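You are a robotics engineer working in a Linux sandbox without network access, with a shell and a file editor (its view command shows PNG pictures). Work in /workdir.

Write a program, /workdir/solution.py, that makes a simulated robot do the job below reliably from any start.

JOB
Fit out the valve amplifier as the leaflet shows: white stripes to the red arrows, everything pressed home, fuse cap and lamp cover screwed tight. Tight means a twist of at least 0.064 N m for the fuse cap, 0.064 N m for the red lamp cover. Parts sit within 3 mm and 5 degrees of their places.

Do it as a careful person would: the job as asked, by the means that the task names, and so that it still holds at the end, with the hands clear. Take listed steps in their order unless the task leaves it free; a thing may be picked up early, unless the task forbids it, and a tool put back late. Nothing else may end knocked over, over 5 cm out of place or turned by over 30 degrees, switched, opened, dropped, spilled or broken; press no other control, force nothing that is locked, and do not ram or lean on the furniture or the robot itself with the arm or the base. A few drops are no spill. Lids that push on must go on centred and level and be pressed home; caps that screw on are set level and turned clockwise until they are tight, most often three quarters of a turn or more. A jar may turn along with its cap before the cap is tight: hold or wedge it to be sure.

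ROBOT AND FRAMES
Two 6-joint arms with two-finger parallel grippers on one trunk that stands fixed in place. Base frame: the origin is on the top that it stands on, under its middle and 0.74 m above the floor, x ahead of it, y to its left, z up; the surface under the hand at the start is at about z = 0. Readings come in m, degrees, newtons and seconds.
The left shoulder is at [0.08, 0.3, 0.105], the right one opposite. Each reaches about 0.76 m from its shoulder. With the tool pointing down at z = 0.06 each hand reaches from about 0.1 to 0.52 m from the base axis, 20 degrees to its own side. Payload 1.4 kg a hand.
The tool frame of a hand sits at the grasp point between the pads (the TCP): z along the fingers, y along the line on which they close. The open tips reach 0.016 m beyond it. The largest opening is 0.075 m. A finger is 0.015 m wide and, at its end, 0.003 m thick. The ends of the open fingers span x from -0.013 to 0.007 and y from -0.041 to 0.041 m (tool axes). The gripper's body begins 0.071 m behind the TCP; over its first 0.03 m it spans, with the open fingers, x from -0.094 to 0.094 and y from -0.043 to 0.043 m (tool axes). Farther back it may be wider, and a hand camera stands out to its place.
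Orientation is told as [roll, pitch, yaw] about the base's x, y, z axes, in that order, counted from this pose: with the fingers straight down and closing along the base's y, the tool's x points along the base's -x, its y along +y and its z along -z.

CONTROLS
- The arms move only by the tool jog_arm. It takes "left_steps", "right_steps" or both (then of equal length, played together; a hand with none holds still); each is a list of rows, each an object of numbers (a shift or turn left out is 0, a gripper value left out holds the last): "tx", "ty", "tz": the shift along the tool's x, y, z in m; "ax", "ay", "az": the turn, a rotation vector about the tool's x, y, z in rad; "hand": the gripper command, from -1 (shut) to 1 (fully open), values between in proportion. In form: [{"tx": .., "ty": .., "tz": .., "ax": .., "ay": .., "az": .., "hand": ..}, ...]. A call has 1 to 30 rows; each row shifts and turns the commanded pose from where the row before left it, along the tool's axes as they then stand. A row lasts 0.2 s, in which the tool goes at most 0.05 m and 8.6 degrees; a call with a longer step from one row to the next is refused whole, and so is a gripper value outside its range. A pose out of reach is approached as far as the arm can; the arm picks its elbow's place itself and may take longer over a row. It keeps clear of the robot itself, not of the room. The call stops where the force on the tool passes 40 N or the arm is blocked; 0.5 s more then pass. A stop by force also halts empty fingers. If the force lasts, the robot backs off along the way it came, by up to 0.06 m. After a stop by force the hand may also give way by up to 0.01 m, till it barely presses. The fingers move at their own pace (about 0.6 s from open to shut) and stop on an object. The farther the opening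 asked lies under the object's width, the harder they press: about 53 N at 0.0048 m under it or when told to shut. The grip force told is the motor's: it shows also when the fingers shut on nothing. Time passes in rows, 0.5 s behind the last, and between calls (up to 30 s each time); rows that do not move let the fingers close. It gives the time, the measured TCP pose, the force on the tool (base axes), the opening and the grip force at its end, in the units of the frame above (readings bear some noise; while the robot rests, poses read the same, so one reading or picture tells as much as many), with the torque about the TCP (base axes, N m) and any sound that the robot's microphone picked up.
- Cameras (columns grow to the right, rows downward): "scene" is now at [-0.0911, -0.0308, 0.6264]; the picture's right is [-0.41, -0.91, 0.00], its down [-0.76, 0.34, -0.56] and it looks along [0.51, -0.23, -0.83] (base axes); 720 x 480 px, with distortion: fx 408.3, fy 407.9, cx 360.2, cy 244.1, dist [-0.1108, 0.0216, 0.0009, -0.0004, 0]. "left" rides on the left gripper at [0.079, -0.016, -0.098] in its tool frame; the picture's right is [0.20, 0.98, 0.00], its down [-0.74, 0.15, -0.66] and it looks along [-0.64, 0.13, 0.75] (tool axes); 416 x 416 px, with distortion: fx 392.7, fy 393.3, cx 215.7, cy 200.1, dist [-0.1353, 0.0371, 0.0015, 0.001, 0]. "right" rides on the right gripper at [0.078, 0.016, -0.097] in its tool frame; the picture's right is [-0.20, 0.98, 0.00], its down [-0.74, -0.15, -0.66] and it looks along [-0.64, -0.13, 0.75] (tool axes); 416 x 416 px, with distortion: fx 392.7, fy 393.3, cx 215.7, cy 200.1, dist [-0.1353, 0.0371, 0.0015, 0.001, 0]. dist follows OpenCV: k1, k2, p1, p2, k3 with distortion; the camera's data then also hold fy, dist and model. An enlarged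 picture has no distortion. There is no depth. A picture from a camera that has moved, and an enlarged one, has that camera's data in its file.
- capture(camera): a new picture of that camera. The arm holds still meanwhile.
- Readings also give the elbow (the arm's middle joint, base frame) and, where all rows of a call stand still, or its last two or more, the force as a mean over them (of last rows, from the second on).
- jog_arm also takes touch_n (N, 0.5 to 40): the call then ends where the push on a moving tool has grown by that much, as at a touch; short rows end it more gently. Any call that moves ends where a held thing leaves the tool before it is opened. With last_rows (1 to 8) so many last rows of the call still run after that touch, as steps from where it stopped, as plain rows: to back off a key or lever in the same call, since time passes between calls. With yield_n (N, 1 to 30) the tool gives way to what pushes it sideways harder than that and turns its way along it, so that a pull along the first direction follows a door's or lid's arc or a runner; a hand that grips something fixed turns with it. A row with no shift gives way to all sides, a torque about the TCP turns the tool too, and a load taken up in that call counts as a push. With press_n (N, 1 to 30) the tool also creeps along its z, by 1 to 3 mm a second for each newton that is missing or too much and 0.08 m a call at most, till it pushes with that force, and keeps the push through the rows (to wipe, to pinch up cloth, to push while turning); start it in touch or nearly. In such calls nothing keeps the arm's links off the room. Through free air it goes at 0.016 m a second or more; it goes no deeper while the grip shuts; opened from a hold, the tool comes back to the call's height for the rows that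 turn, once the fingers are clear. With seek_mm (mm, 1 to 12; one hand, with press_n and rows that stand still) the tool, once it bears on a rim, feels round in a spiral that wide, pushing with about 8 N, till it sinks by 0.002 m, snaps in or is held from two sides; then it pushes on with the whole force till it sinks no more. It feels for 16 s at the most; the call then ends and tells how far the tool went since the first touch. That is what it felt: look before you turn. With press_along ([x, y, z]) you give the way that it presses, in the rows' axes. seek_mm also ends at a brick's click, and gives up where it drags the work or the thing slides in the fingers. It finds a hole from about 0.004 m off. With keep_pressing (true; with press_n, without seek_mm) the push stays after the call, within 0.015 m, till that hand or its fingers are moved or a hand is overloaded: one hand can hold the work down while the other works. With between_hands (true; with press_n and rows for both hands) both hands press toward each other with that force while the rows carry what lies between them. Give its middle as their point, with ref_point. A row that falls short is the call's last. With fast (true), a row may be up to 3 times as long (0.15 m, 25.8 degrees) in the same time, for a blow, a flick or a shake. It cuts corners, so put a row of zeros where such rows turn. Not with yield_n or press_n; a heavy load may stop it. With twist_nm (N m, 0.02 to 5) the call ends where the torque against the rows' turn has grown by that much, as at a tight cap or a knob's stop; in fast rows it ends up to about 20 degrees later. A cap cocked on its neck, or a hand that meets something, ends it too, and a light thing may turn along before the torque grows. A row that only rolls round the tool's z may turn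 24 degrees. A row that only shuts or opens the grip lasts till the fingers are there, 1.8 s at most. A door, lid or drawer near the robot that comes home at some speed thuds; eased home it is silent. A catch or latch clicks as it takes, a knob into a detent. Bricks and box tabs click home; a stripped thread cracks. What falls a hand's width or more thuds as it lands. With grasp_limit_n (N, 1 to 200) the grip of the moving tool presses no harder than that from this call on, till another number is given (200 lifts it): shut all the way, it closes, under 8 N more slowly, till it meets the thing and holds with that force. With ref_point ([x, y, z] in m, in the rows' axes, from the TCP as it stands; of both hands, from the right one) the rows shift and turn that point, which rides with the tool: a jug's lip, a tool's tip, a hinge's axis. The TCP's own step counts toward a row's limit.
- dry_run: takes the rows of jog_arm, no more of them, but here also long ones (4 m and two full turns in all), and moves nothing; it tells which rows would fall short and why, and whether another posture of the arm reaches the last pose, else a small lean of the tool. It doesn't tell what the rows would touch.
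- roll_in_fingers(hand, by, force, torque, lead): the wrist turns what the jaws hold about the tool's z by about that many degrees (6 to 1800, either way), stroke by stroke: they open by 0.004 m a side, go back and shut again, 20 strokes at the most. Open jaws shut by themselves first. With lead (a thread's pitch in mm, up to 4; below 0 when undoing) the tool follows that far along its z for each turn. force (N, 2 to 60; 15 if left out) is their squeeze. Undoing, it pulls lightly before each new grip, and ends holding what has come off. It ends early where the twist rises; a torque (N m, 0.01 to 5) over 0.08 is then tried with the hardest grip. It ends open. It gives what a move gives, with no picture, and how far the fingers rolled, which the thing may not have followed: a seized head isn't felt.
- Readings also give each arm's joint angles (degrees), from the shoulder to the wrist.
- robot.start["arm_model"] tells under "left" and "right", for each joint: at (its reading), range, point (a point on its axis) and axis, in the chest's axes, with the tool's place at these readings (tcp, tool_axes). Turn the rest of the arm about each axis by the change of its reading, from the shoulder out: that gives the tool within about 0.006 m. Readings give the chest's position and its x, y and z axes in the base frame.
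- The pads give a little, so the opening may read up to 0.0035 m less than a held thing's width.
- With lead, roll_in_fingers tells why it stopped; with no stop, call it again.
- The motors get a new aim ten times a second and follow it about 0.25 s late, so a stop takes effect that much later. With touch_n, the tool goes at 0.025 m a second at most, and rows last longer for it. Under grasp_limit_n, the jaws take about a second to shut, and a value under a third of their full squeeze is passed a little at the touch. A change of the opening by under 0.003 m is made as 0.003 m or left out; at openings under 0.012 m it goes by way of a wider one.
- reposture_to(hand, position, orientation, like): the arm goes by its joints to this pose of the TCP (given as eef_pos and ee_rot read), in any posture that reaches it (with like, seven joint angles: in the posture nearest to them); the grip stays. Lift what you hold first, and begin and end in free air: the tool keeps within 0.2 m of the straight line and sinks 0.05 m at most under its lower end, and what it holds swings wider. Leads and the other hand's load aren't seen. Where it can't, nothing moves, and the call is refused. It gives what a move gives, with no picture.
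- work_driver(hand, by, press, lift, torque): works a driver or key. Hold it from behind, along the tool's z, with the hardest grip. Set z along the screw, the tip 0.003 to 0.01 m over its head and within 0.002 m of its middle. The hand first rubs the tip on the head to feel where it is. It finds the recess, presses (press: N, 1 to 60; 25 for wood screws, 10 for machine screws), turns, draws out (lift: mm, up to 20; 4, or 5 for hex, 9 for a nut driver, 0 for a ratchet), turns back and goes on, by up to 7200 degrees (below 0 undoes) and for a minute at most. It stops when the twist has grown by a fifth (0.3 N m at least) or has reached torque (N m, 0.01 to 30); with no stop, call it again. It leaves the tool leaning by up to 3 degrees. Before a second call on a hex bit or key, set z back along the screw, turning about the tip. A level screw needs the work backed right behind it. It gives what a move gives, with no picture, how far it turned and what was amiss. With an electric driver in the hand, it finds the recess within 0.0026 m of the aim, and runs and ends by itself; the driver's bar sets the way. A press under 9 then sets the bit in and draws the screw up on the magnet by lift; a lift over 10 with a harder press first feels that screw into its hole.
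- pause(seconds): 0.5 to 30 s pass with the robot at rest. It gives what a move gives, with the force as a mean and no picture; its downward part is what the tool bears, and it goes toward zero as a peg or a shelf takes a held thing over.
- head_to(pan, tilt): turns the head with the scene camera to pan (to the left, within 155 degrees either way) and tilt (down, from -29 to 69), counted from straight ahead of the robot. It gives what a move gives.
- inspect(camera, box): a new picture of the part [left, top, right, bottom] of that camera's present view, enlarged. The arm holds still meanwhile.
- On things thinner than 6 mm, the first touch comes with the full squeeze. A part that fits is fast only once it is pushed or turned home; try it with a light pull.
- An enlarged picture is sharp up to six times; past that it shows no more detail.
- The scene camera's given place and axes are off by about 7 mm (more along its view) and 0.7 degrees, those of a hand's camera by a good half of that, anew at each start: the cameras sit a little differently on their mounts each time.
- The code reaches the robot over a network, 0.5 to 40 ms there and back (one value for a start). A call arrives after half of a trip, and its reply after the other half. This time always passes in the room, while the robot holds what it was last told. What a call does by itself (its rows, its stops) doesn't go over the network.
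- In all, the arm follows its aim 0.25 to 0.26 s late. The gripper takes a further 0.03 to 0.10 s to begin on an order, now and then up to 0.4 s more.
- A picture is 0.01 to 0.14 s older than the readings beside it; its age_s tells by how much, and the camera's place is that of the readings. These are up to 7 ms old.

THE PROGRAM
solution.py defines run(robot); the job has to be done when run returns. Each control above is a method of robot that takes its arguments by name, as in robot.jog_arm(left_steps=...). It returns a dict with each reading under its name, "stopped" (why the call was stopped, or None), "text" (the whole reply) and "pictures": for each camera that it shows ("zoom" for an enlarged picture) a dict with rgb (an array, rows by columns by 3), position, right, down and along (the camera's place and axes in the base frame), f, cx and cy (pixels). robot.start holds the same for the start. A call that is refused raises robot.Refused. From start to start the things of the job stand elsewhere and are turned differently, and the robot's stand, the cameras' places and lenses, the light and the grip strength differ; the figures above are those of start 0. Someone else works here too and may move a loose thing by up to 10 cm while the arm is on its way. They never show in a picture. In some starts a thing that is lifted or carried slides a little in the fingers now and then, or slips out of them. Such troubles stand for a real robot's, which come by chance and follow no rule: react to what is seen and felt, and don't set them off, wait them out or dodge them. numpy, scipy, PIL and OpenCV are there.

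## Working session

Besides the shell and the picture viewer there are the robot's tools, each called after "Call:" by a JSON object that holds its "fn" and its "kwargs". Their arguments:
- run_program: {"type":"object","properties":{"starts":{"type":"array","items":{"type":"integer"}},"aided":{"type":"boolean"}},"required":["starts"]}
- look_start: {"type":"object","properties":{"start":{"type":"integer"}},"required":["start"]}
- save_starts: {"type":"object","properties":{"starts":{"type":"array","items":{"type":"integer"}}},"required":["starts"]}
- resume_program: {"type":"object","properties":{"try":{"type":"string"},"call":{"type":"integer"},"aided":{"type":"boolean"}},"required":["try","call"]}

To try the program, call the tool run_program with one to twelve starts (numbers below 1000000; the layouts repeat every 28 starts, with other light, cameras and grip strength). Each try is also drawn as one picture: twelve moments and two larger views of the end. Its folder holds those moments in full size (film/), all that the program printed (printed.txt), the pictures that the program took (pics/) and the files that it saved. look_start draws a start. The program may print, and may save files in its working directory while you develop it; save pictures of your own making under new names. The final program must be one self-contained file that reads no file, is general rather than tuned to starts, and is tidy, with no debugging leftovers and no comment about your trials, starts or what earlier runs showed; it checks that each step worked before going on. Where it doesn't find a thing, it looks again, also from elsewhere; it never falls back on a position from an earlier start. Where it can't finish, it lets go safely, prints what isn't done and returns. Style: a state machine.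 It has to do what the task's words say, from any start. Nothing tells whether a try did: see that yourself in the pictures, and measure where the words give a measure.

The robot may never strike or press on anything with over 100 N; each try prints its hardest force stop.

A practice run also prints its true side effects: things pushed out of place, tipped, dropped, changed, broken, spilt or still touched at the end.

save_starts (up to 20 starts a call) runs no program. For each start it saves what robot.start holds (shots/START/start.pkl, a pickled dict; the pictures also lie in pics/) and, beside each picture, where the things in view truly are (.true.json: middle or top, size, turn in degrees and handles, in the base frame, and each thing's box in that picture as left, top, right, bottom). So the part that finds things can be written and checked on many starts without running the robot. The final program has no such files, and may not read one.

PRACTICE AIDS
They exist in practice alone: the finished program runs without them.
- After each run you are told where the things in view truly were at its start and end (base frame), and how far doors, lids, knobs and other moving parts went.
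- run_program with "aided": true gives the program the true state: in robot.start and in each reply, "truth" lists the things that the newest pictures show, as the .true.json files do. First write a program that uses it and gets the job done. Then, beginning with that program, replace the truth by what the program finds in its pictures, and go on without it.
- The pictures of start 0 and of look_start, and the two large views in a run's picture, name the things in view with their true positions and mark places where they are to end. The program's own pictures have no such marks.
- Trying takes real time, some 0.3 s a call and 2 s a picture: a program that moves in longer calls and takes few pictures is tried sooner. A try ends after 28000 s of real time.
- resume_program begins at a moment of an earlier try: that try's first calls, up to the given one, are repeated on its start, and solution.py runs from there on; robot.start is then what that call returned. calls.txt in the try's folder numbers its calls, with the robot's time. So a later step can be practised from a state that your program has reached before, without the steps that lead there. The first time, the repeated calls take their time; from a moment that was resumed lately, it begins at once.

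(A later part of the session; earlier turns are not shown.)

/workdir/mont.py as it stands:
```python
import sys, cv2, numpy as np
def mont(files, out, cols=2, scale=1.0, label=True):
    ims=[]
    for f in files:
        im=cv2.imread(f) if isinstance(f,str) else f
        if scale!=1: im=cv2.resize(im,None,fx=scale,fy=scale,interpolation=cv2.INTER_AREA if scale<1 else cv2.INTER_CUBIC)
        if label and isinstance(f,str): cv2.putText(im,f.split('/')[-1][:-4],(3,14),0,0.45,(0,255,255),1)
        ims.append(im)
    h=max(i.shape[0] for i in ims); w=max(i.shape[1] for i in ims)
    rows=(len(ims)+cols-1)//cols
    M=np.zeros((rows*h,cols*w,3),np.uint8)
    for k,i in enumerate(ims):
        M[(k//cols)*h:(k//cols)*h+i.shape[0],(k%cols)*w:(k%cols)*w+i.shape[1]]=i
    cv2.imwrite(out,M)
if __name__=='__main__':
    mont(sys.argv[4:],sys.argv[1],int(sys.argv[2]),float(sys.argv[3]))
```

```bash
cd /workdir; grep -E "TRIAL|TROUBLE|carry" runs/021_start0/log.txt | grep -E "fu 2.0.*ok 0|TROUBLE|carry" | cut -c1-170 | head -50; echo; grep -E "TRIAL|TROUBLE|carry|aim says" runs/021_start2/log.txt | grep -E "fu 2.0.*ok 0|TROUBLE|carry|aim" | cut -c1-170;  echo; grep -E "TRIAL|TROUBLE|carry|aim says|holder|inhand" runs/021_start8/log.txt | head -24| cut -c1-190
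```

```text
  75 carry cpu 0.7 -> lay [-197. -322.   16.] toolz [   0.6   -0.4 -100. ]
 101 carry cpu 0.4 -> hole [-76.2 261.1   8. ] toolz [-37.   64.5 -66.8]
 181 TRIAL tall  d 3 tilt 6 fz 3.0 fu 2.0 e 0.0 -2.4 ok 0 [-2.4 -2.6 -0.3] [ 1.7 -1.6 -1.4] [ 2.4 -2.  -0.7] [ 0.4 -2.2 -0.3] [ 0.6 -2.8  0.2]
 363 TROUBLE in set_down : jog_arm was refused: row 1 steps farther than a row can; nothing moved
 366 carry cpu 0.1 -> hole [-76.2 261.1   8. ] toolz [ 18.3  72.8 -66.1]
 414 TRIAL tall  d 2 tilt 6 fz 3.0 fu 2.0 e 1.7 2.5 ok 0 [-4.4  3.3  0.2] [1.9 3.9 0.4] [ 3.6  3.6 -0.1] [ 3.   3.4 -0.4] [4.  3.2 0.4]
 560 TROUBLE in set_down : jog_arm was refused: row 1 steps farther than a row can; nothing moved
 562 carry cpu 0.0 -> hole [-76.2 261.1   8. ] toolz [ 19.2  74.  -64.4]
 586 TRIAL tall  d 2 tilt 6 fz 3.0 fu 2.0 e 1.2 -1.2 ok 0 [-5.9 -3.8  0.4] [ 2.  -0.8  0.6] [ 2.8 -1.  -0.4] [ 1.6 -2.  -0.6] [ 2.  -3.3  0.5]
 626 TRIAL tall  d 2 tilt 15 fz 1.5 fu 2.0 e 2.1 -1.5 ok 0 [-4.4 -3.3  0.7] [ 2.9 -1.5  1. ] [ 3.3 -2.4  0.2] [ 2.2 -3.4 -0.6] [ 2.7 -4.   0.6]
 707 TRIAL tall  d 2 tilt 15 fz 1.5 fu 2.0 e -0.6 -2.0 ok 0 [-6.6 -4.6  2.5] [ 2.3 -4.4  3. ] [ 2.3 -5.   0.3] [ 1.2 -6.5 -0.4] [ 1.6 -7.3  0.4]
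 748 TROUBLE in set_down : jog_arm was refused: row 1 steps farther than a row can; nothing moved
 750 carry cpu 0.0 -> hole [-76.2 261.1   8. ] toolz [ 19.1  74.7 -63.6]
 766 TRIAL tall  d 0 tilt 10 fz 3.0 fu 2.0 e 0.0 -0.2 ok 0 [-6.8  3.2  2.9] [ 3.1  3.4 -1.5] [ 5.4  3.  -0.7] [ 5.4  3.6 -0.3] [6.4 4.7 0.6]
 773 TRIAL tall  d 2 tilt 10 fz 3.0 fu 2.0 e 0.2 0.2 ok 0 [-7.4 -2.2  0.5] [-3.7 -0.6  0.9] [-1.1 -1.6 -0.2] [-2.3 -3.1 -0.5] [-4.  -2.8  0.5]
 789 TRIAL tall  d 1 tilt 10 fz 3.0 fu 2.0 e -1.1 -0.6 ok 0 [-1.7 -1.4 -0.1] [ 1.7 -1.1  0.1] [ 1.9 -1.1 -0.3] [ 0.2 -1.2 -0.6] [2.1 0.5 0.9]
 797 TRIAL tall  d 2 tilt 10 fz 3.0 fu 2.0 e -0.4 0.9 ok 0 [-7.8 -2.4  0.5] [-2.9 -0.6  0.6] [-1.4 -0.7 -0.1] [-2.6 -2.3 -0.2] [-1.5 -2.7  0.7]
 805 TRIAL tall  d 2 tilt 10 fz 3.0 fu 2.0 e 0.8 -1.2 ok 0 [-4.5 -5.   1.2] [ 0.2 -4.4  2.1] [ 0.4 -4.3  0.2] [-0.5 -5.9 -0.2] [ 0.  -6.7  0.8]
 813 TRIAL tall  d 2 tilt 10 fz 1.5 fu 2.0 e 1.3 -2.1 ok 0 [-3.1 -5.5  1.5] [ 0.9 -4.6  2.1] [ 1.3 -4.8  0.6] [-0.2 -6.5 -0. ] [ 0.1 -6.9  0.9]
 829 TRIAL tall  d 0 tilt 10 fz 1.5 fu 2.0 e 0.0 3.3 ok 0 [-4.1  4.4  0.1] [ 1.1  6.4 -0.2] [ 3.1  6.4 -0.9] [ 3.   6.8 -0.8] [2.6 7.2 0.2]
 861 TRIAL tall  d 1 tilt 10 fz 3.0 fu 2.0 e 0.4 2.5 ok 0 [-1.6 -0.1 -0.3] [ 1.8 -1.1 -0.6] [ 2.  -0.4 -0.9] [ 1.4 -0.5 -0.9] [0.5 0.  0.2]
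 885 TRIAL tall  d 3 tilt 10 fz 1.5 fu 2.0 e 1.5 -0.7 ok 0 [-6.1  2.2 -1.7] [-4.5  2.1 -1.9] [-3.2  1.3 -1.1] [-6.4  2.5 -1.2] [-7.2  1.8  0. ]
 893 TRIAL tall  d 3 tilt 10 fz 1.5 fu 2.0 e 0.2 -0.3 ok 0 [-10.7  -3.3   2.7] [ 0.6 -2.3  0.6] [ 2.4 -1.8 -0.5] [ 0.2 -0.9 -1. ] [-2.9 -2.  -0. ]
 900 TRIAL tall  d 1 tilt 10 fz 1.5 fu 2.0 e 1.7 1.9 ok 0 [1.4 3.3 1.2] [6.8 2.6 1.2] [ 7.4  2.  -0.6] [ 6.3  1.3 -0.6] [5.8 2.2 0.4]
 925 TROUBLE in set_down : jog_arm was refused: row 1 steps farther than a row can; nothing moved
 928 carry cpu 0.0 -> hole [-76.2 261.1   8. ] toolz [ 40.1  71.4 -57.3]
 944 TRIAL tall  d 0 tilt 10 fz 3.0 fu 2.0 e 0.1 -0.2 ok 0 [-4.5  5.4 -0.6] [ 0.4  5.1 -1.6] [ 1.5  4.7 -0.8] [ 0.9  5.6 -0.5] [-1.3  8.   0.4]
 952 TRIAL tall  d 2 tilt 10 fz 3.0 fu 2.0 e 0.1 0.3 ok 0 [-3.3 -5.7  1.5] [ 1.  -6.3  1.9] [ 4.8 -4.7 -0.1] [ 4.4 -6.2 -0.1] [ 5.4 -5.7  0.8]
 968 TRIAL tall  d 1 tilt 10 fz 3.0 fu 2.0 e -0.9 -0.8 ok 0 [0.1 1.3 0.2] [ 2.7  0.5 -0.3] [ 2.8  1.  -0.6] [ 2.5  0.8 -0.2] [3.  0.4 1.1]
 984 TRIAL tall  d 2 tilt 10 fz 3.0 fu 2.0 e -1.9 -0.3 ok 0 [-4.3 -5.6  1.4] [-0.3 -4.8  1.6] [ 4.7 -3.4  0.1] [ 4.1 -4.4 -0.5] [ 4.9 -4.3  0.8]
1000 TRIAL tall  d 1 tilt 6 fz 3.0 fu 2.0 e -1.3 0.5 ok 0 [-0.9  2.4  0.4] [0.9 1.9 0.7] [ 5.8  1.8 -0.5] [ 5.1  2.4 -0.3] [3.5 4.8 0.7]
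1024 TRIAL tall  d 1 tilt 15 fz 3.0 fu 2.0 e -0.4 1.2 ok 0 [-2.5  2.5  0.2] [-0.2  2.7 -0.4] [ 0.8  3.  -0.4] [-0.5  2.7 -0.3] [1.3 4.6 1. ]
1040 TRIAL tall  d 2 tilt 15 fz 1.5 fu 2.0 e -1.7 0.0 ok 0 [-3.3 -5.6  2.1] [ 3.2 -3.6  2.5] [ 5.8 -2.9  0.2] [ 4.9 -4.1 -0.6] [ 6.  -3.6  0.6]
1040 TROUBLE in set_down : jog_arm was refused: row 1 steps farther than a row can; nothing moved
1041 carry cpu 0.0 -> hole [-76.2 261.1   8. ] toolz [ 41.   72.5 -55.3]
1058 TRIAL tall  d 0 tilt 10 fz 3.0 fu 2.0 e 0.1 -0.2 ok 0 [-9.3  7.4  2.4] [ 2.1  4.1 -2.1] [ 3.1  5.3 -1.2] [ 2.3  5.6 -0.9] [-0.1  6.   0.5]
1065 TRIAL tall  d 2 tilt 10 fz 3.0 fu 2.0 e 0.1 0.3 ok 0 [-4.  -6.6  0.8] [ 0.7 -3.1  1.3] [ 3.2 -3.  -0.3] [ 3.4 -4.9 -0.7] [ 4.2 -4.8  0.2]
1082 TRIAL tall  d 1 tilt 10 fz 3.0 fu 2.0 e -0.9 -0.8 ok 0 [1.3 4.1 1.3] [5.  3.7 0.9] [ 4.4  3.6 -0.9] [ 4.3  3.3 -0.6] [3.8 4.4 0.8]
1090 TRIAL tall  d 2 tilt 10 fz 3.0 fu 2.0 e -0.6 0.8 ok 0 [-3.2 -6.2  1. ] [-0.1 -3.8  1.3] [ 2.2 -3.8 -0.6] [ 1.4 -5.6 -0.7] [ 2.7 -4.6  0.3]
1097 TRIAL tall  d 2 tilt 10 fz 3.0 fu 2.0 e 1.1 -1.0 ok 0 [-2.9 -8.3  1.3] [ 3.1 -4.9  1.9] [ 6.1 -3.2 -0.4] [ 5.6 -4.1 -0.7] [ 6.8 -3.9  0.3]
1105 TRIAL tall  d 2 tilt 10 fz 1.5 fu 2.0 e 1.7 -1.8 ok 0 [-2.6 -7.8  1.3] [ 5.7 -3.6  1.5] [ 7.  -3.4  0.3] [ 6.1 -3.9 -0.7] [ 6.8 -3.7  0.6]
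1121 TRIAL tall  d 0 tilt 10 fz 1.5 fu 2.0 e -0.7 3.2 ok 0 [-11.3  12.5   2.9] [-4.3 11.2  2.3] [-3.1 10.4  2.4] [-4.2 12.   2. ] [-8.1 17.1  3.3]
1153 TRIAL tall  d 1 tilt 10 fz 3.0 fu 2.0 e -0.2 2.5 ok 0 [2.  5.3 0.8] [5.  5.4 0.8] [4.4 5.6 0.7] [4.  5.4 0.7] [3.9 6.5 1.7]
1177 TRIAL tall  d 3 tilt 10 fz 1.5 fu 2.0 e 1.7 -0.4 ok 0 [-10.3  -8.2   3.2] [ 0.  -6.7  2.7] [ 0.2 -5.   1.7] [-1.5 -5.1  1. ] [-3.6 -7.   2.7]
1184 TRIAL tall  d 3 tilt 10 fz 1.5 fu 2.0 e 0.3 -0.3 ok 0 [-12.8  -7.1   3.1] [-0.8 -5.8  1.2] [-0.1 -4.5 -0.1] [-2.  -4.6 -0.6] [-3.7 -6.3  0.2]
1192 TRIAL tall  d 1 tilt 10 fz 1.5 fu 2.0 e 1.2 2.2 ok 0 [2.2 6.9 1. ] [5.6 6.5 1.4] [ 6.1  6.1 -0.5] [ 4.8  5.7 -0.6] [4.3 6.2 0.7]
1201 TROUBLE in set_down : jog_arm was refused: row 1 steps farther than a row can; nothing moved

 139 carry cpu 0.2 -> lay [-205.3  431.8   17. ] toolz [-17.2  12.3 -97.7]
 150 TROUBLE in approach : no blue capacitor shows where it was expected
 185 carry cpu 0.4 -> hole [-12.4 318.4   8. ] toolz [ 68.7  40.3 -60.4]
 218     aim says [ 2.9 -1.2]
 241 TRIAL blue  d 3 tilt 6 fz 3.0 fu 2.0 e 0.4 2.2 ok 0 [-3.2  5.9 -1.6] [ 2.3  3.7 -1.8] [ 4.8  2.5 -2. ] [ 3.8  3.  -2.1] [ 3.4  2.2 -1.4]
 250     aim says [ 3.6 -0.4]
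 257 TRIAL blue  d 1 tilt 15 fz 3.0 fu 2.0 e 0.0 -2.8 ok 0 [-5.  -5.  -0.9] [-1.2 -4.8 -0.9] [ 0.8 -5.1 -2.5] [-1.4 -5.3 -2.5] [-0.9 -6.7 -1.2]
 282     aim says [-3.4 -1.5]
 314     aim says [1.3 1.6]
 346     aim says [1.3 1.6]
 378     aim says [3.7 2.9]
 411     aim says [4.2 3.8]
 443     aim says [6.4 4. ]
 476     aim says [7.3 4.4]
 508 TRIAL blue  d 1 tilt 10 fz 1.5 fu 2.0 e 1.5 2.5 ok 0 [-3.3  0.8 -2.7] [-1.5  1.3 -3. ] [ 0.2  1.1 -2.1] [-2.   0.5 -2.4] [-1.8  1.  -1.3]
 508     aim says [9.5 5.7]

  75    inhand #3 q 0.76 reg 0 stripe 0 d [ 0.5 -0.3  0.7] [-0.5  0.2 -0. ] foot [ -73.1 -260.1   30.2] err [-1.4  0.1 -0.8] tyaw -90/-0 ttilt 0
  77 carry cpu 0.0 -> SEAT [-63.7 -86.   63. ] toolz [  9.1  11.2 -99. ]
  77    inhand #4 q 0.62 reg 53 stripe 0 d [0.2 0.6 0.1] [-0.1  0.3 -0. ] foot [-63.1 -85.6 100.3] err [-0.4  0.2  0.3] tyaw -75/15 ttilt 0
  77    holder [-64.  -85.6  55.5] d [-0.3  0.4  0. ]
  86 TRIAL white d 3 tilt 14 fz 1.5 fu 0.5 e -0.1 -0.1 ok 1 [-2.9 -0.6  1. ] [ 1.2 -0.2 -0.8] [ 1.2 -0.  -4.8] [ 1.1 -0.  -9.3] [ 1.1 -0.1 -9.5]
  95 TRIAL white d 1 tilt 8 fz 3.0 fu 2.0 e 0.7 0.9 ok 1 [-1.   0.   0.3] [ 2.   0.4 -2.7] [ 2.9  0.1 -5.2] [  2.3  -0.4 -10.4] [  1.9   0.2 -10.1]
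 103 TRIAL white d 1 tilt 14 fz 3.0 fu 0.5 e -0.3 -1.3 ok 1 [-2.3 -1.3  0.2] [ 1.  -0.8  0. ] [ 0.5 -0.6 -7.9] [  0.4  -0.4 -13.2] [  0.2  -0.2 -14. ]
 104    inhand #5 q 0.66 reg 45 stripe 0 d [ 0.5 -1.5  0. ] [-0.7 -0.6  0. ] foot [-62.5 -86.5  86.5] err [ 1.1 -0.3  0.5] tyaw -75/15 ttilt 1
 104    holder [-62.6 -86.3  55.5] d [ 1.5 -0.7  0. ]
 104     aim says [ 1.4 -0.8]
 104 TROUBLE in insert : jog_arm was refused: row 1 steps farther than a row can; nothing moved
 105    inhand #6 q 0.75 reg 52 stripe 0 d [ 1.5  2.1 -3.2] [0.3 1.7 0. ] foot [-60.4 -83.4  95.6] err [ 2.6  1.7 -2.5] tyaw -75/15 ttilt 1
 106 carry cpu 0.0 -> SEAT [-63.7 -86.   63. ] toolz [ 10.6  11.3 -98.8]
 106    inhand #7 q 0.67 reg 49 stripe 0 d [-0.2  0.2 -0.2] [0.1 0.2 0. ] foot [-62.4 -87.7  96.4] err [ 2.4  1.4 -2.6] tyaw -75/15 ttilt 1
 106    holder [-63.7 -85.7  55.5] d [0.  0.3 0. ]
 115 TRIAL white d 3 tilt 14 fz 1.5 fu 0.5 e -0.1 -0.1 ok 0 [-2.1  0.7 -1.2] [-0.6  1.  -1.8] [ 0.2  1.8 -2.6] [-0.3  1.9 -2.5] [-0.8  1.6 -2.3]
 123 TRIAL white d 1 tilt 14 fz 3.0 fu 2.0 e 0.5 0.1 ok 0 [-0.1 -0.5 -2.3] [ 3.6 -0.4 -2.8] [ 4.5 -0.1 -3. ] [ 3.1 -0.1 -2.6] [ 2.8 -0.1 -2.4]
 131 TRIAL white d 1 tilt 14 fz 3.0 fu 2.0 e 0.2 0.1 ok 0 [-1.5 -0.7 -2.6] [ 2.9 -0.4 -2.8] [ 4.  -0.3 -2.8] [ 3.3 -0.3 -2.8] [ 2.7 -0.2 -2.4]
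 132    inhand #8 q 0.64 reg 47 stripe 0 d [ 0.6 -0.2 -0.2] [-0.5 -0.4  0. ] foot [-60.4 -88.3  87.6] err [ 2.1  1.6 -2.4] tyaw -75/15 ttilt 2
 132    holder [-63.6 -86.   55.5] d [ 0.1 -0.3  0. ]
 132     aim says [ 0.1 -0.3]
 140 TRIAL white d 1 tilt 14 fz 3.0 fu 0.5 e 0.6 -1.4 ok 0 [-1.  -2.6 -2.6] [ 0.2 -2.2 -3.1] [ 0.4 -2.  -3.1] [ 0.3 -2.1 -3.1] [ 0.2 -2.  -2.6]
 148 TRIAL white d 1 tilt 14 fz 1.5 fu 2.0 e 1.4 0.4 ok 1 [-1.6 -0.  -2.1] [10.6  0.3 -4.2] [15.2 -0.4 -9.6] [ 15.4  -3.8 -17.6] [ 15.5  -3.2 -17.8]
 156 TRIAL white d 1 tilt 8 fz 1.5 fu 2.0 e -1.3 -0.6 ok 1 [-1.9 -0.6 -5.7] [ 9.2 -1.  -9.6] [ 11.4  -1.4 -12.8] [ 11.4  -4.7 -19.3] [ 11.5  -4.3 -19.3]
```

```bash
cd /workdir; grep inhand runs/021_start0/log.txt | head -8 | cut -c1-200;  grep inhand runs/021_start2/log.txt | head -12 | cut -c1-200; rm -f /tmp/a.png; python3 mont.py /tmp/a.png 3 0.6 runs/021_start0/m/0{10,11,12}.jpg runs/021_start2/m/0{12,13,14}.jpg
```

```text
  70    inhand #3 q 0.51 reg 0 stripe 0 d [ 0.3  1.2 -0.3] [-0.2 -0.4  0. ] foot [-158.7  355.8   49.1] err [-4.7  1.6  3.5] tyaw -45/-137 ttilt 90
  75    inhand #4 q 0.54 reg 0 stripe 0 d [0.  0.1 0.1] [-0.1 -0.   0. ] foot [-197.7 -321.7   37.4] err [-0.2 -4.2  4.5] tyaw -93/-180 ttilt 91
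  93    inhand #7 q 0.52 reg 0 stripe 0 d [-0.9  1.1  2.2] [-2.1  0.6 -0. ] foot [-221.2 -320.8   41. ] err [-1.7 -4.9  4.6] tyaw -89/-179 ttilt 90
 101    inhand #8 q 0.55 reg 0 stripe 0 d [0.7 1.8 0.4] [ 0.9 -0.4 -0. ] foot [-75.2 258.5  39.9] err [-2.8  1.2  1.9] tyaw -76/-151 ttilt 1
 133    inhand #9 q 0.57 reg 0 stripe 0 d [-0.2  0.2 -0.1] [-0.1  0.1 -0. ] foot [-77.9 258.7  24.7] err [-2.7  0.5  1.7] tyaw -76/-151 ttilt 1
 165    inhand #10 q 0.57 reg 0 stripe 0 d [ 0.6 -0.2  0.1] [ 0.1 -0.1 -0. ] foot [-78.9 256.9  22.1] err [-3.2  0.4  2. ] tyaw -75/-150 ttilt 2
 198    inhand #11 q 0.55 reg 0 stripe 0 d [-0.5  0.3 -0.3] [0.  0.2 0. ] foot [-83.2 253.8  23.7] err [-3.1  0.5  1.7] tyaw -76/-151 ttilt 2
 248    inhand #12 q 0.55 reg 0 stripe 0 d [-0.1  0.2  0.3] [0.1 0.  0. ] foot [-85.1 252.8  25.8] err [-2.7  0.4  1.8] tyaw -76/-151 ttilt 2
 136    inhand #4 q 0.07 reg 0 stripe 0 d [-0.  0.  0.] [-0.  0.  0.] foot [144.8 183.2  46.5] err [-16.1 -28.8  29.4] tyaw -17/72 ttilt 90
 139    inhand #5 q 0.05 reg 0 stripe 0 d [0. 0. 0.] [ 0.  0. -0.] foot [-203.7  435.7   42.9] err [-50.6  29.3   2.3] tyaw 69/150 ttilt 93
 140    inhand #6 q 0.04 reg 0 stripe 0 d [-0.  0. -0.] [-0.  0. -0.] foot [-203.1  442.5   41.2] err [-51.3  28.7   2.6] tyaw 72/150 ttilt 93
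 141    inhand #7 q 0.04 reg 0 stripe 0 d [0. 0. 0.] [ 0. -0. -0.] foot [-203.1  441.    41.5] err [-51.3  29.1   3. ] tyaw 74/151 ttilt 93
 181    inhand #11 q 0.66 reg 0 stripe 0 d [-0.7 -1.1 -0.4] [-0.7  0.1 -0. ] foot [-174.3  418.2   42.1] err [-4.   2.4  1.4] tyaw -76/152 ttilt 90
 185    inhand #12 q 0.65 reg 0 stripe 0 d [ 0.7 -1.5  0.2] [-0.6 -0.5  0. ] foot [-15.8 318.9  39.3] err [-1.8  0.7 -0.7] tyaw -153/120 ttilt 1
 218    inhand #13 q 0.68 reg 0 stripe 0 d [-0.1  0.   0. ] [-0.1  0.3 -0. ] foot [-20.3 317.2  24.6] err [-2.3  1.  -0.4] tyaw -153/120 ttilt 2
 250    inhand #14 q 0.69 reg 0 stripe 0 d [-0.2 -0.  -0.1] [-0.   0.1 -0. ] foot [-21.8 317.2  24. ] err [-2.2  0.9  0. ] tyaw -153/119 ttilt 2
 282    inhand #15 q 0.69 reg 0 stripe 0 d [-0.2 -0.  -0.1] [-0.  0. -0.] foot [-24.6 313.9  23.2] err [-2.2  0.7 -0.8] tyaw -153/119 ttilt 2
 314    inhand #16 q 0.68 reg 0 stripe 0 d [ 0.7 -0.3  0. ] [-0.2 -0.2  0. ] foot [-25.2 314.6  23.5] err [-1.8  1.7 -0.6] tyaw -153/120 ttilt 1
 346    inhand #17 q 0.69 reg 0 stripe 0 d [-0.5  0.4  0.2] [0.3 0.2 0. ] foot [-24.  310.1  23.6] err [-2.   0.8 -0.4] tyaw -153/120 ttilt 2
 378    inhand #18 q 0.68 reg 0 stripe 0 d [-0.3 -0.1 -0.3] [-0.1  0.1 -0. ] foot [-28.3 312.9  23.8] err [-2.3  0.8 -0.2] tyaw -153/120 ttilt 2
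```

View /tmp/a.png

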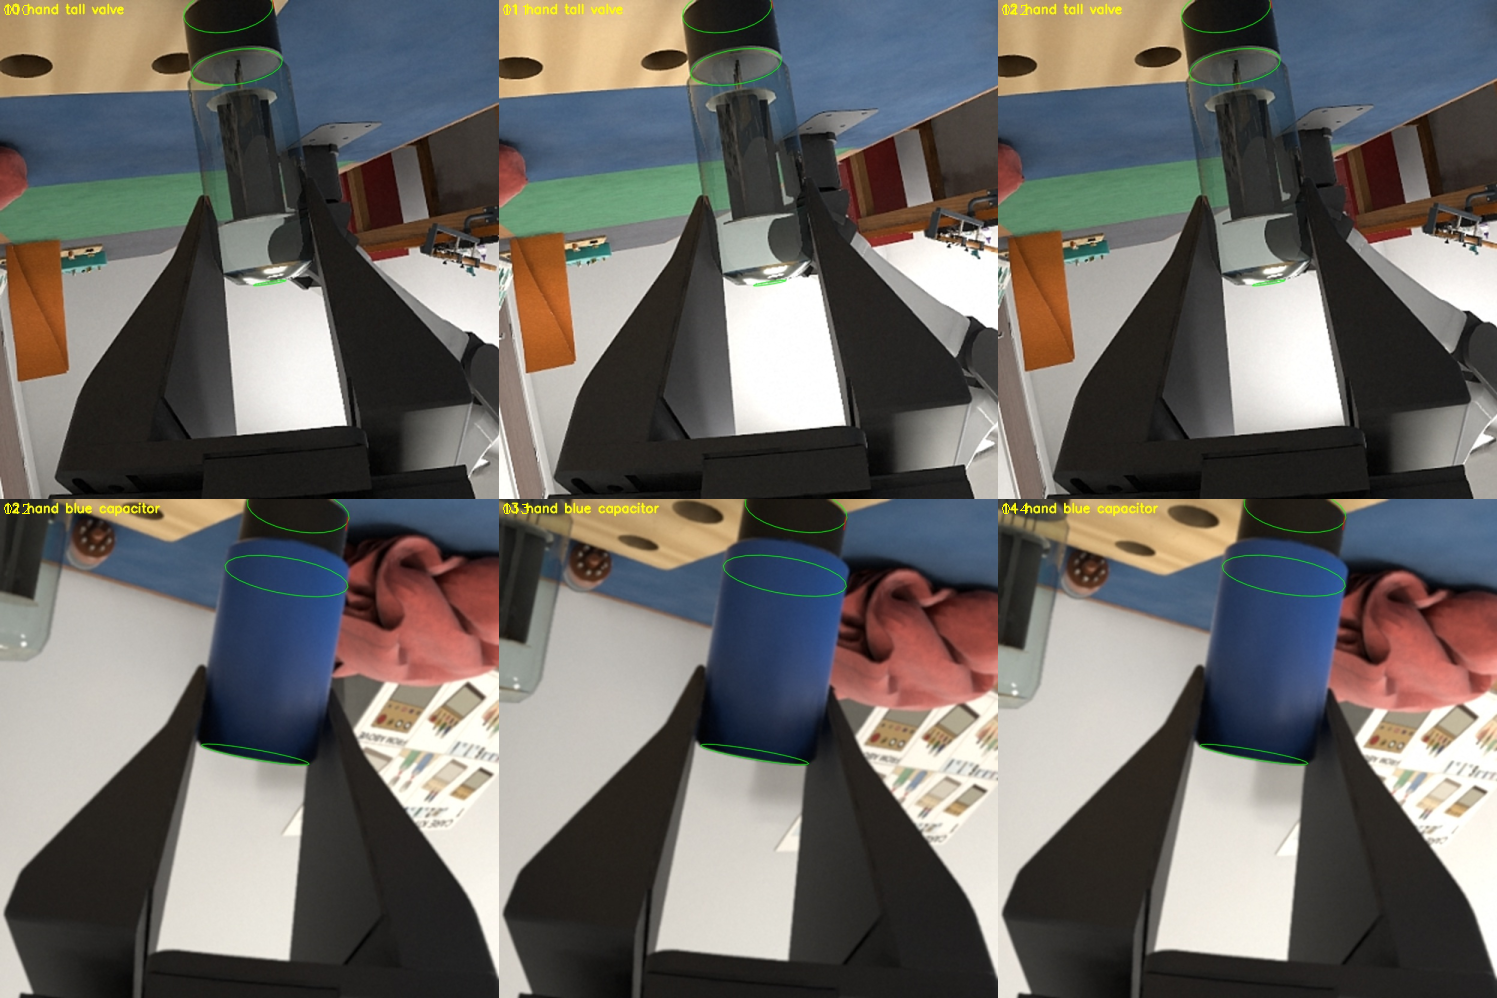

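```bash
cd /workdir && wc -l src/*.py && ls runs | tail -20
```

```text
   190 src/10_geometry.py
   331 src/20_calibration.py
   204 src/30_rig.py
   234 src/40_space.py
   311 src/50_parts.py
   398 src/60_vision.py
   159 src/65_edges.py
   300 src/70_plan.py
   291 src/80_eyes.py
   200 src/85_hands.py
   239 src/90_job.py
  2857 total
018_start0
018_start2
018_start5
018_start9
019_start0
019_start13
019_start17
019_start2
020_start0
020_start1
020_start24
020_start8
021_start0
021_start2
021_start24
021_start8
022_start3
022_start4
022_start5
022_start9
```

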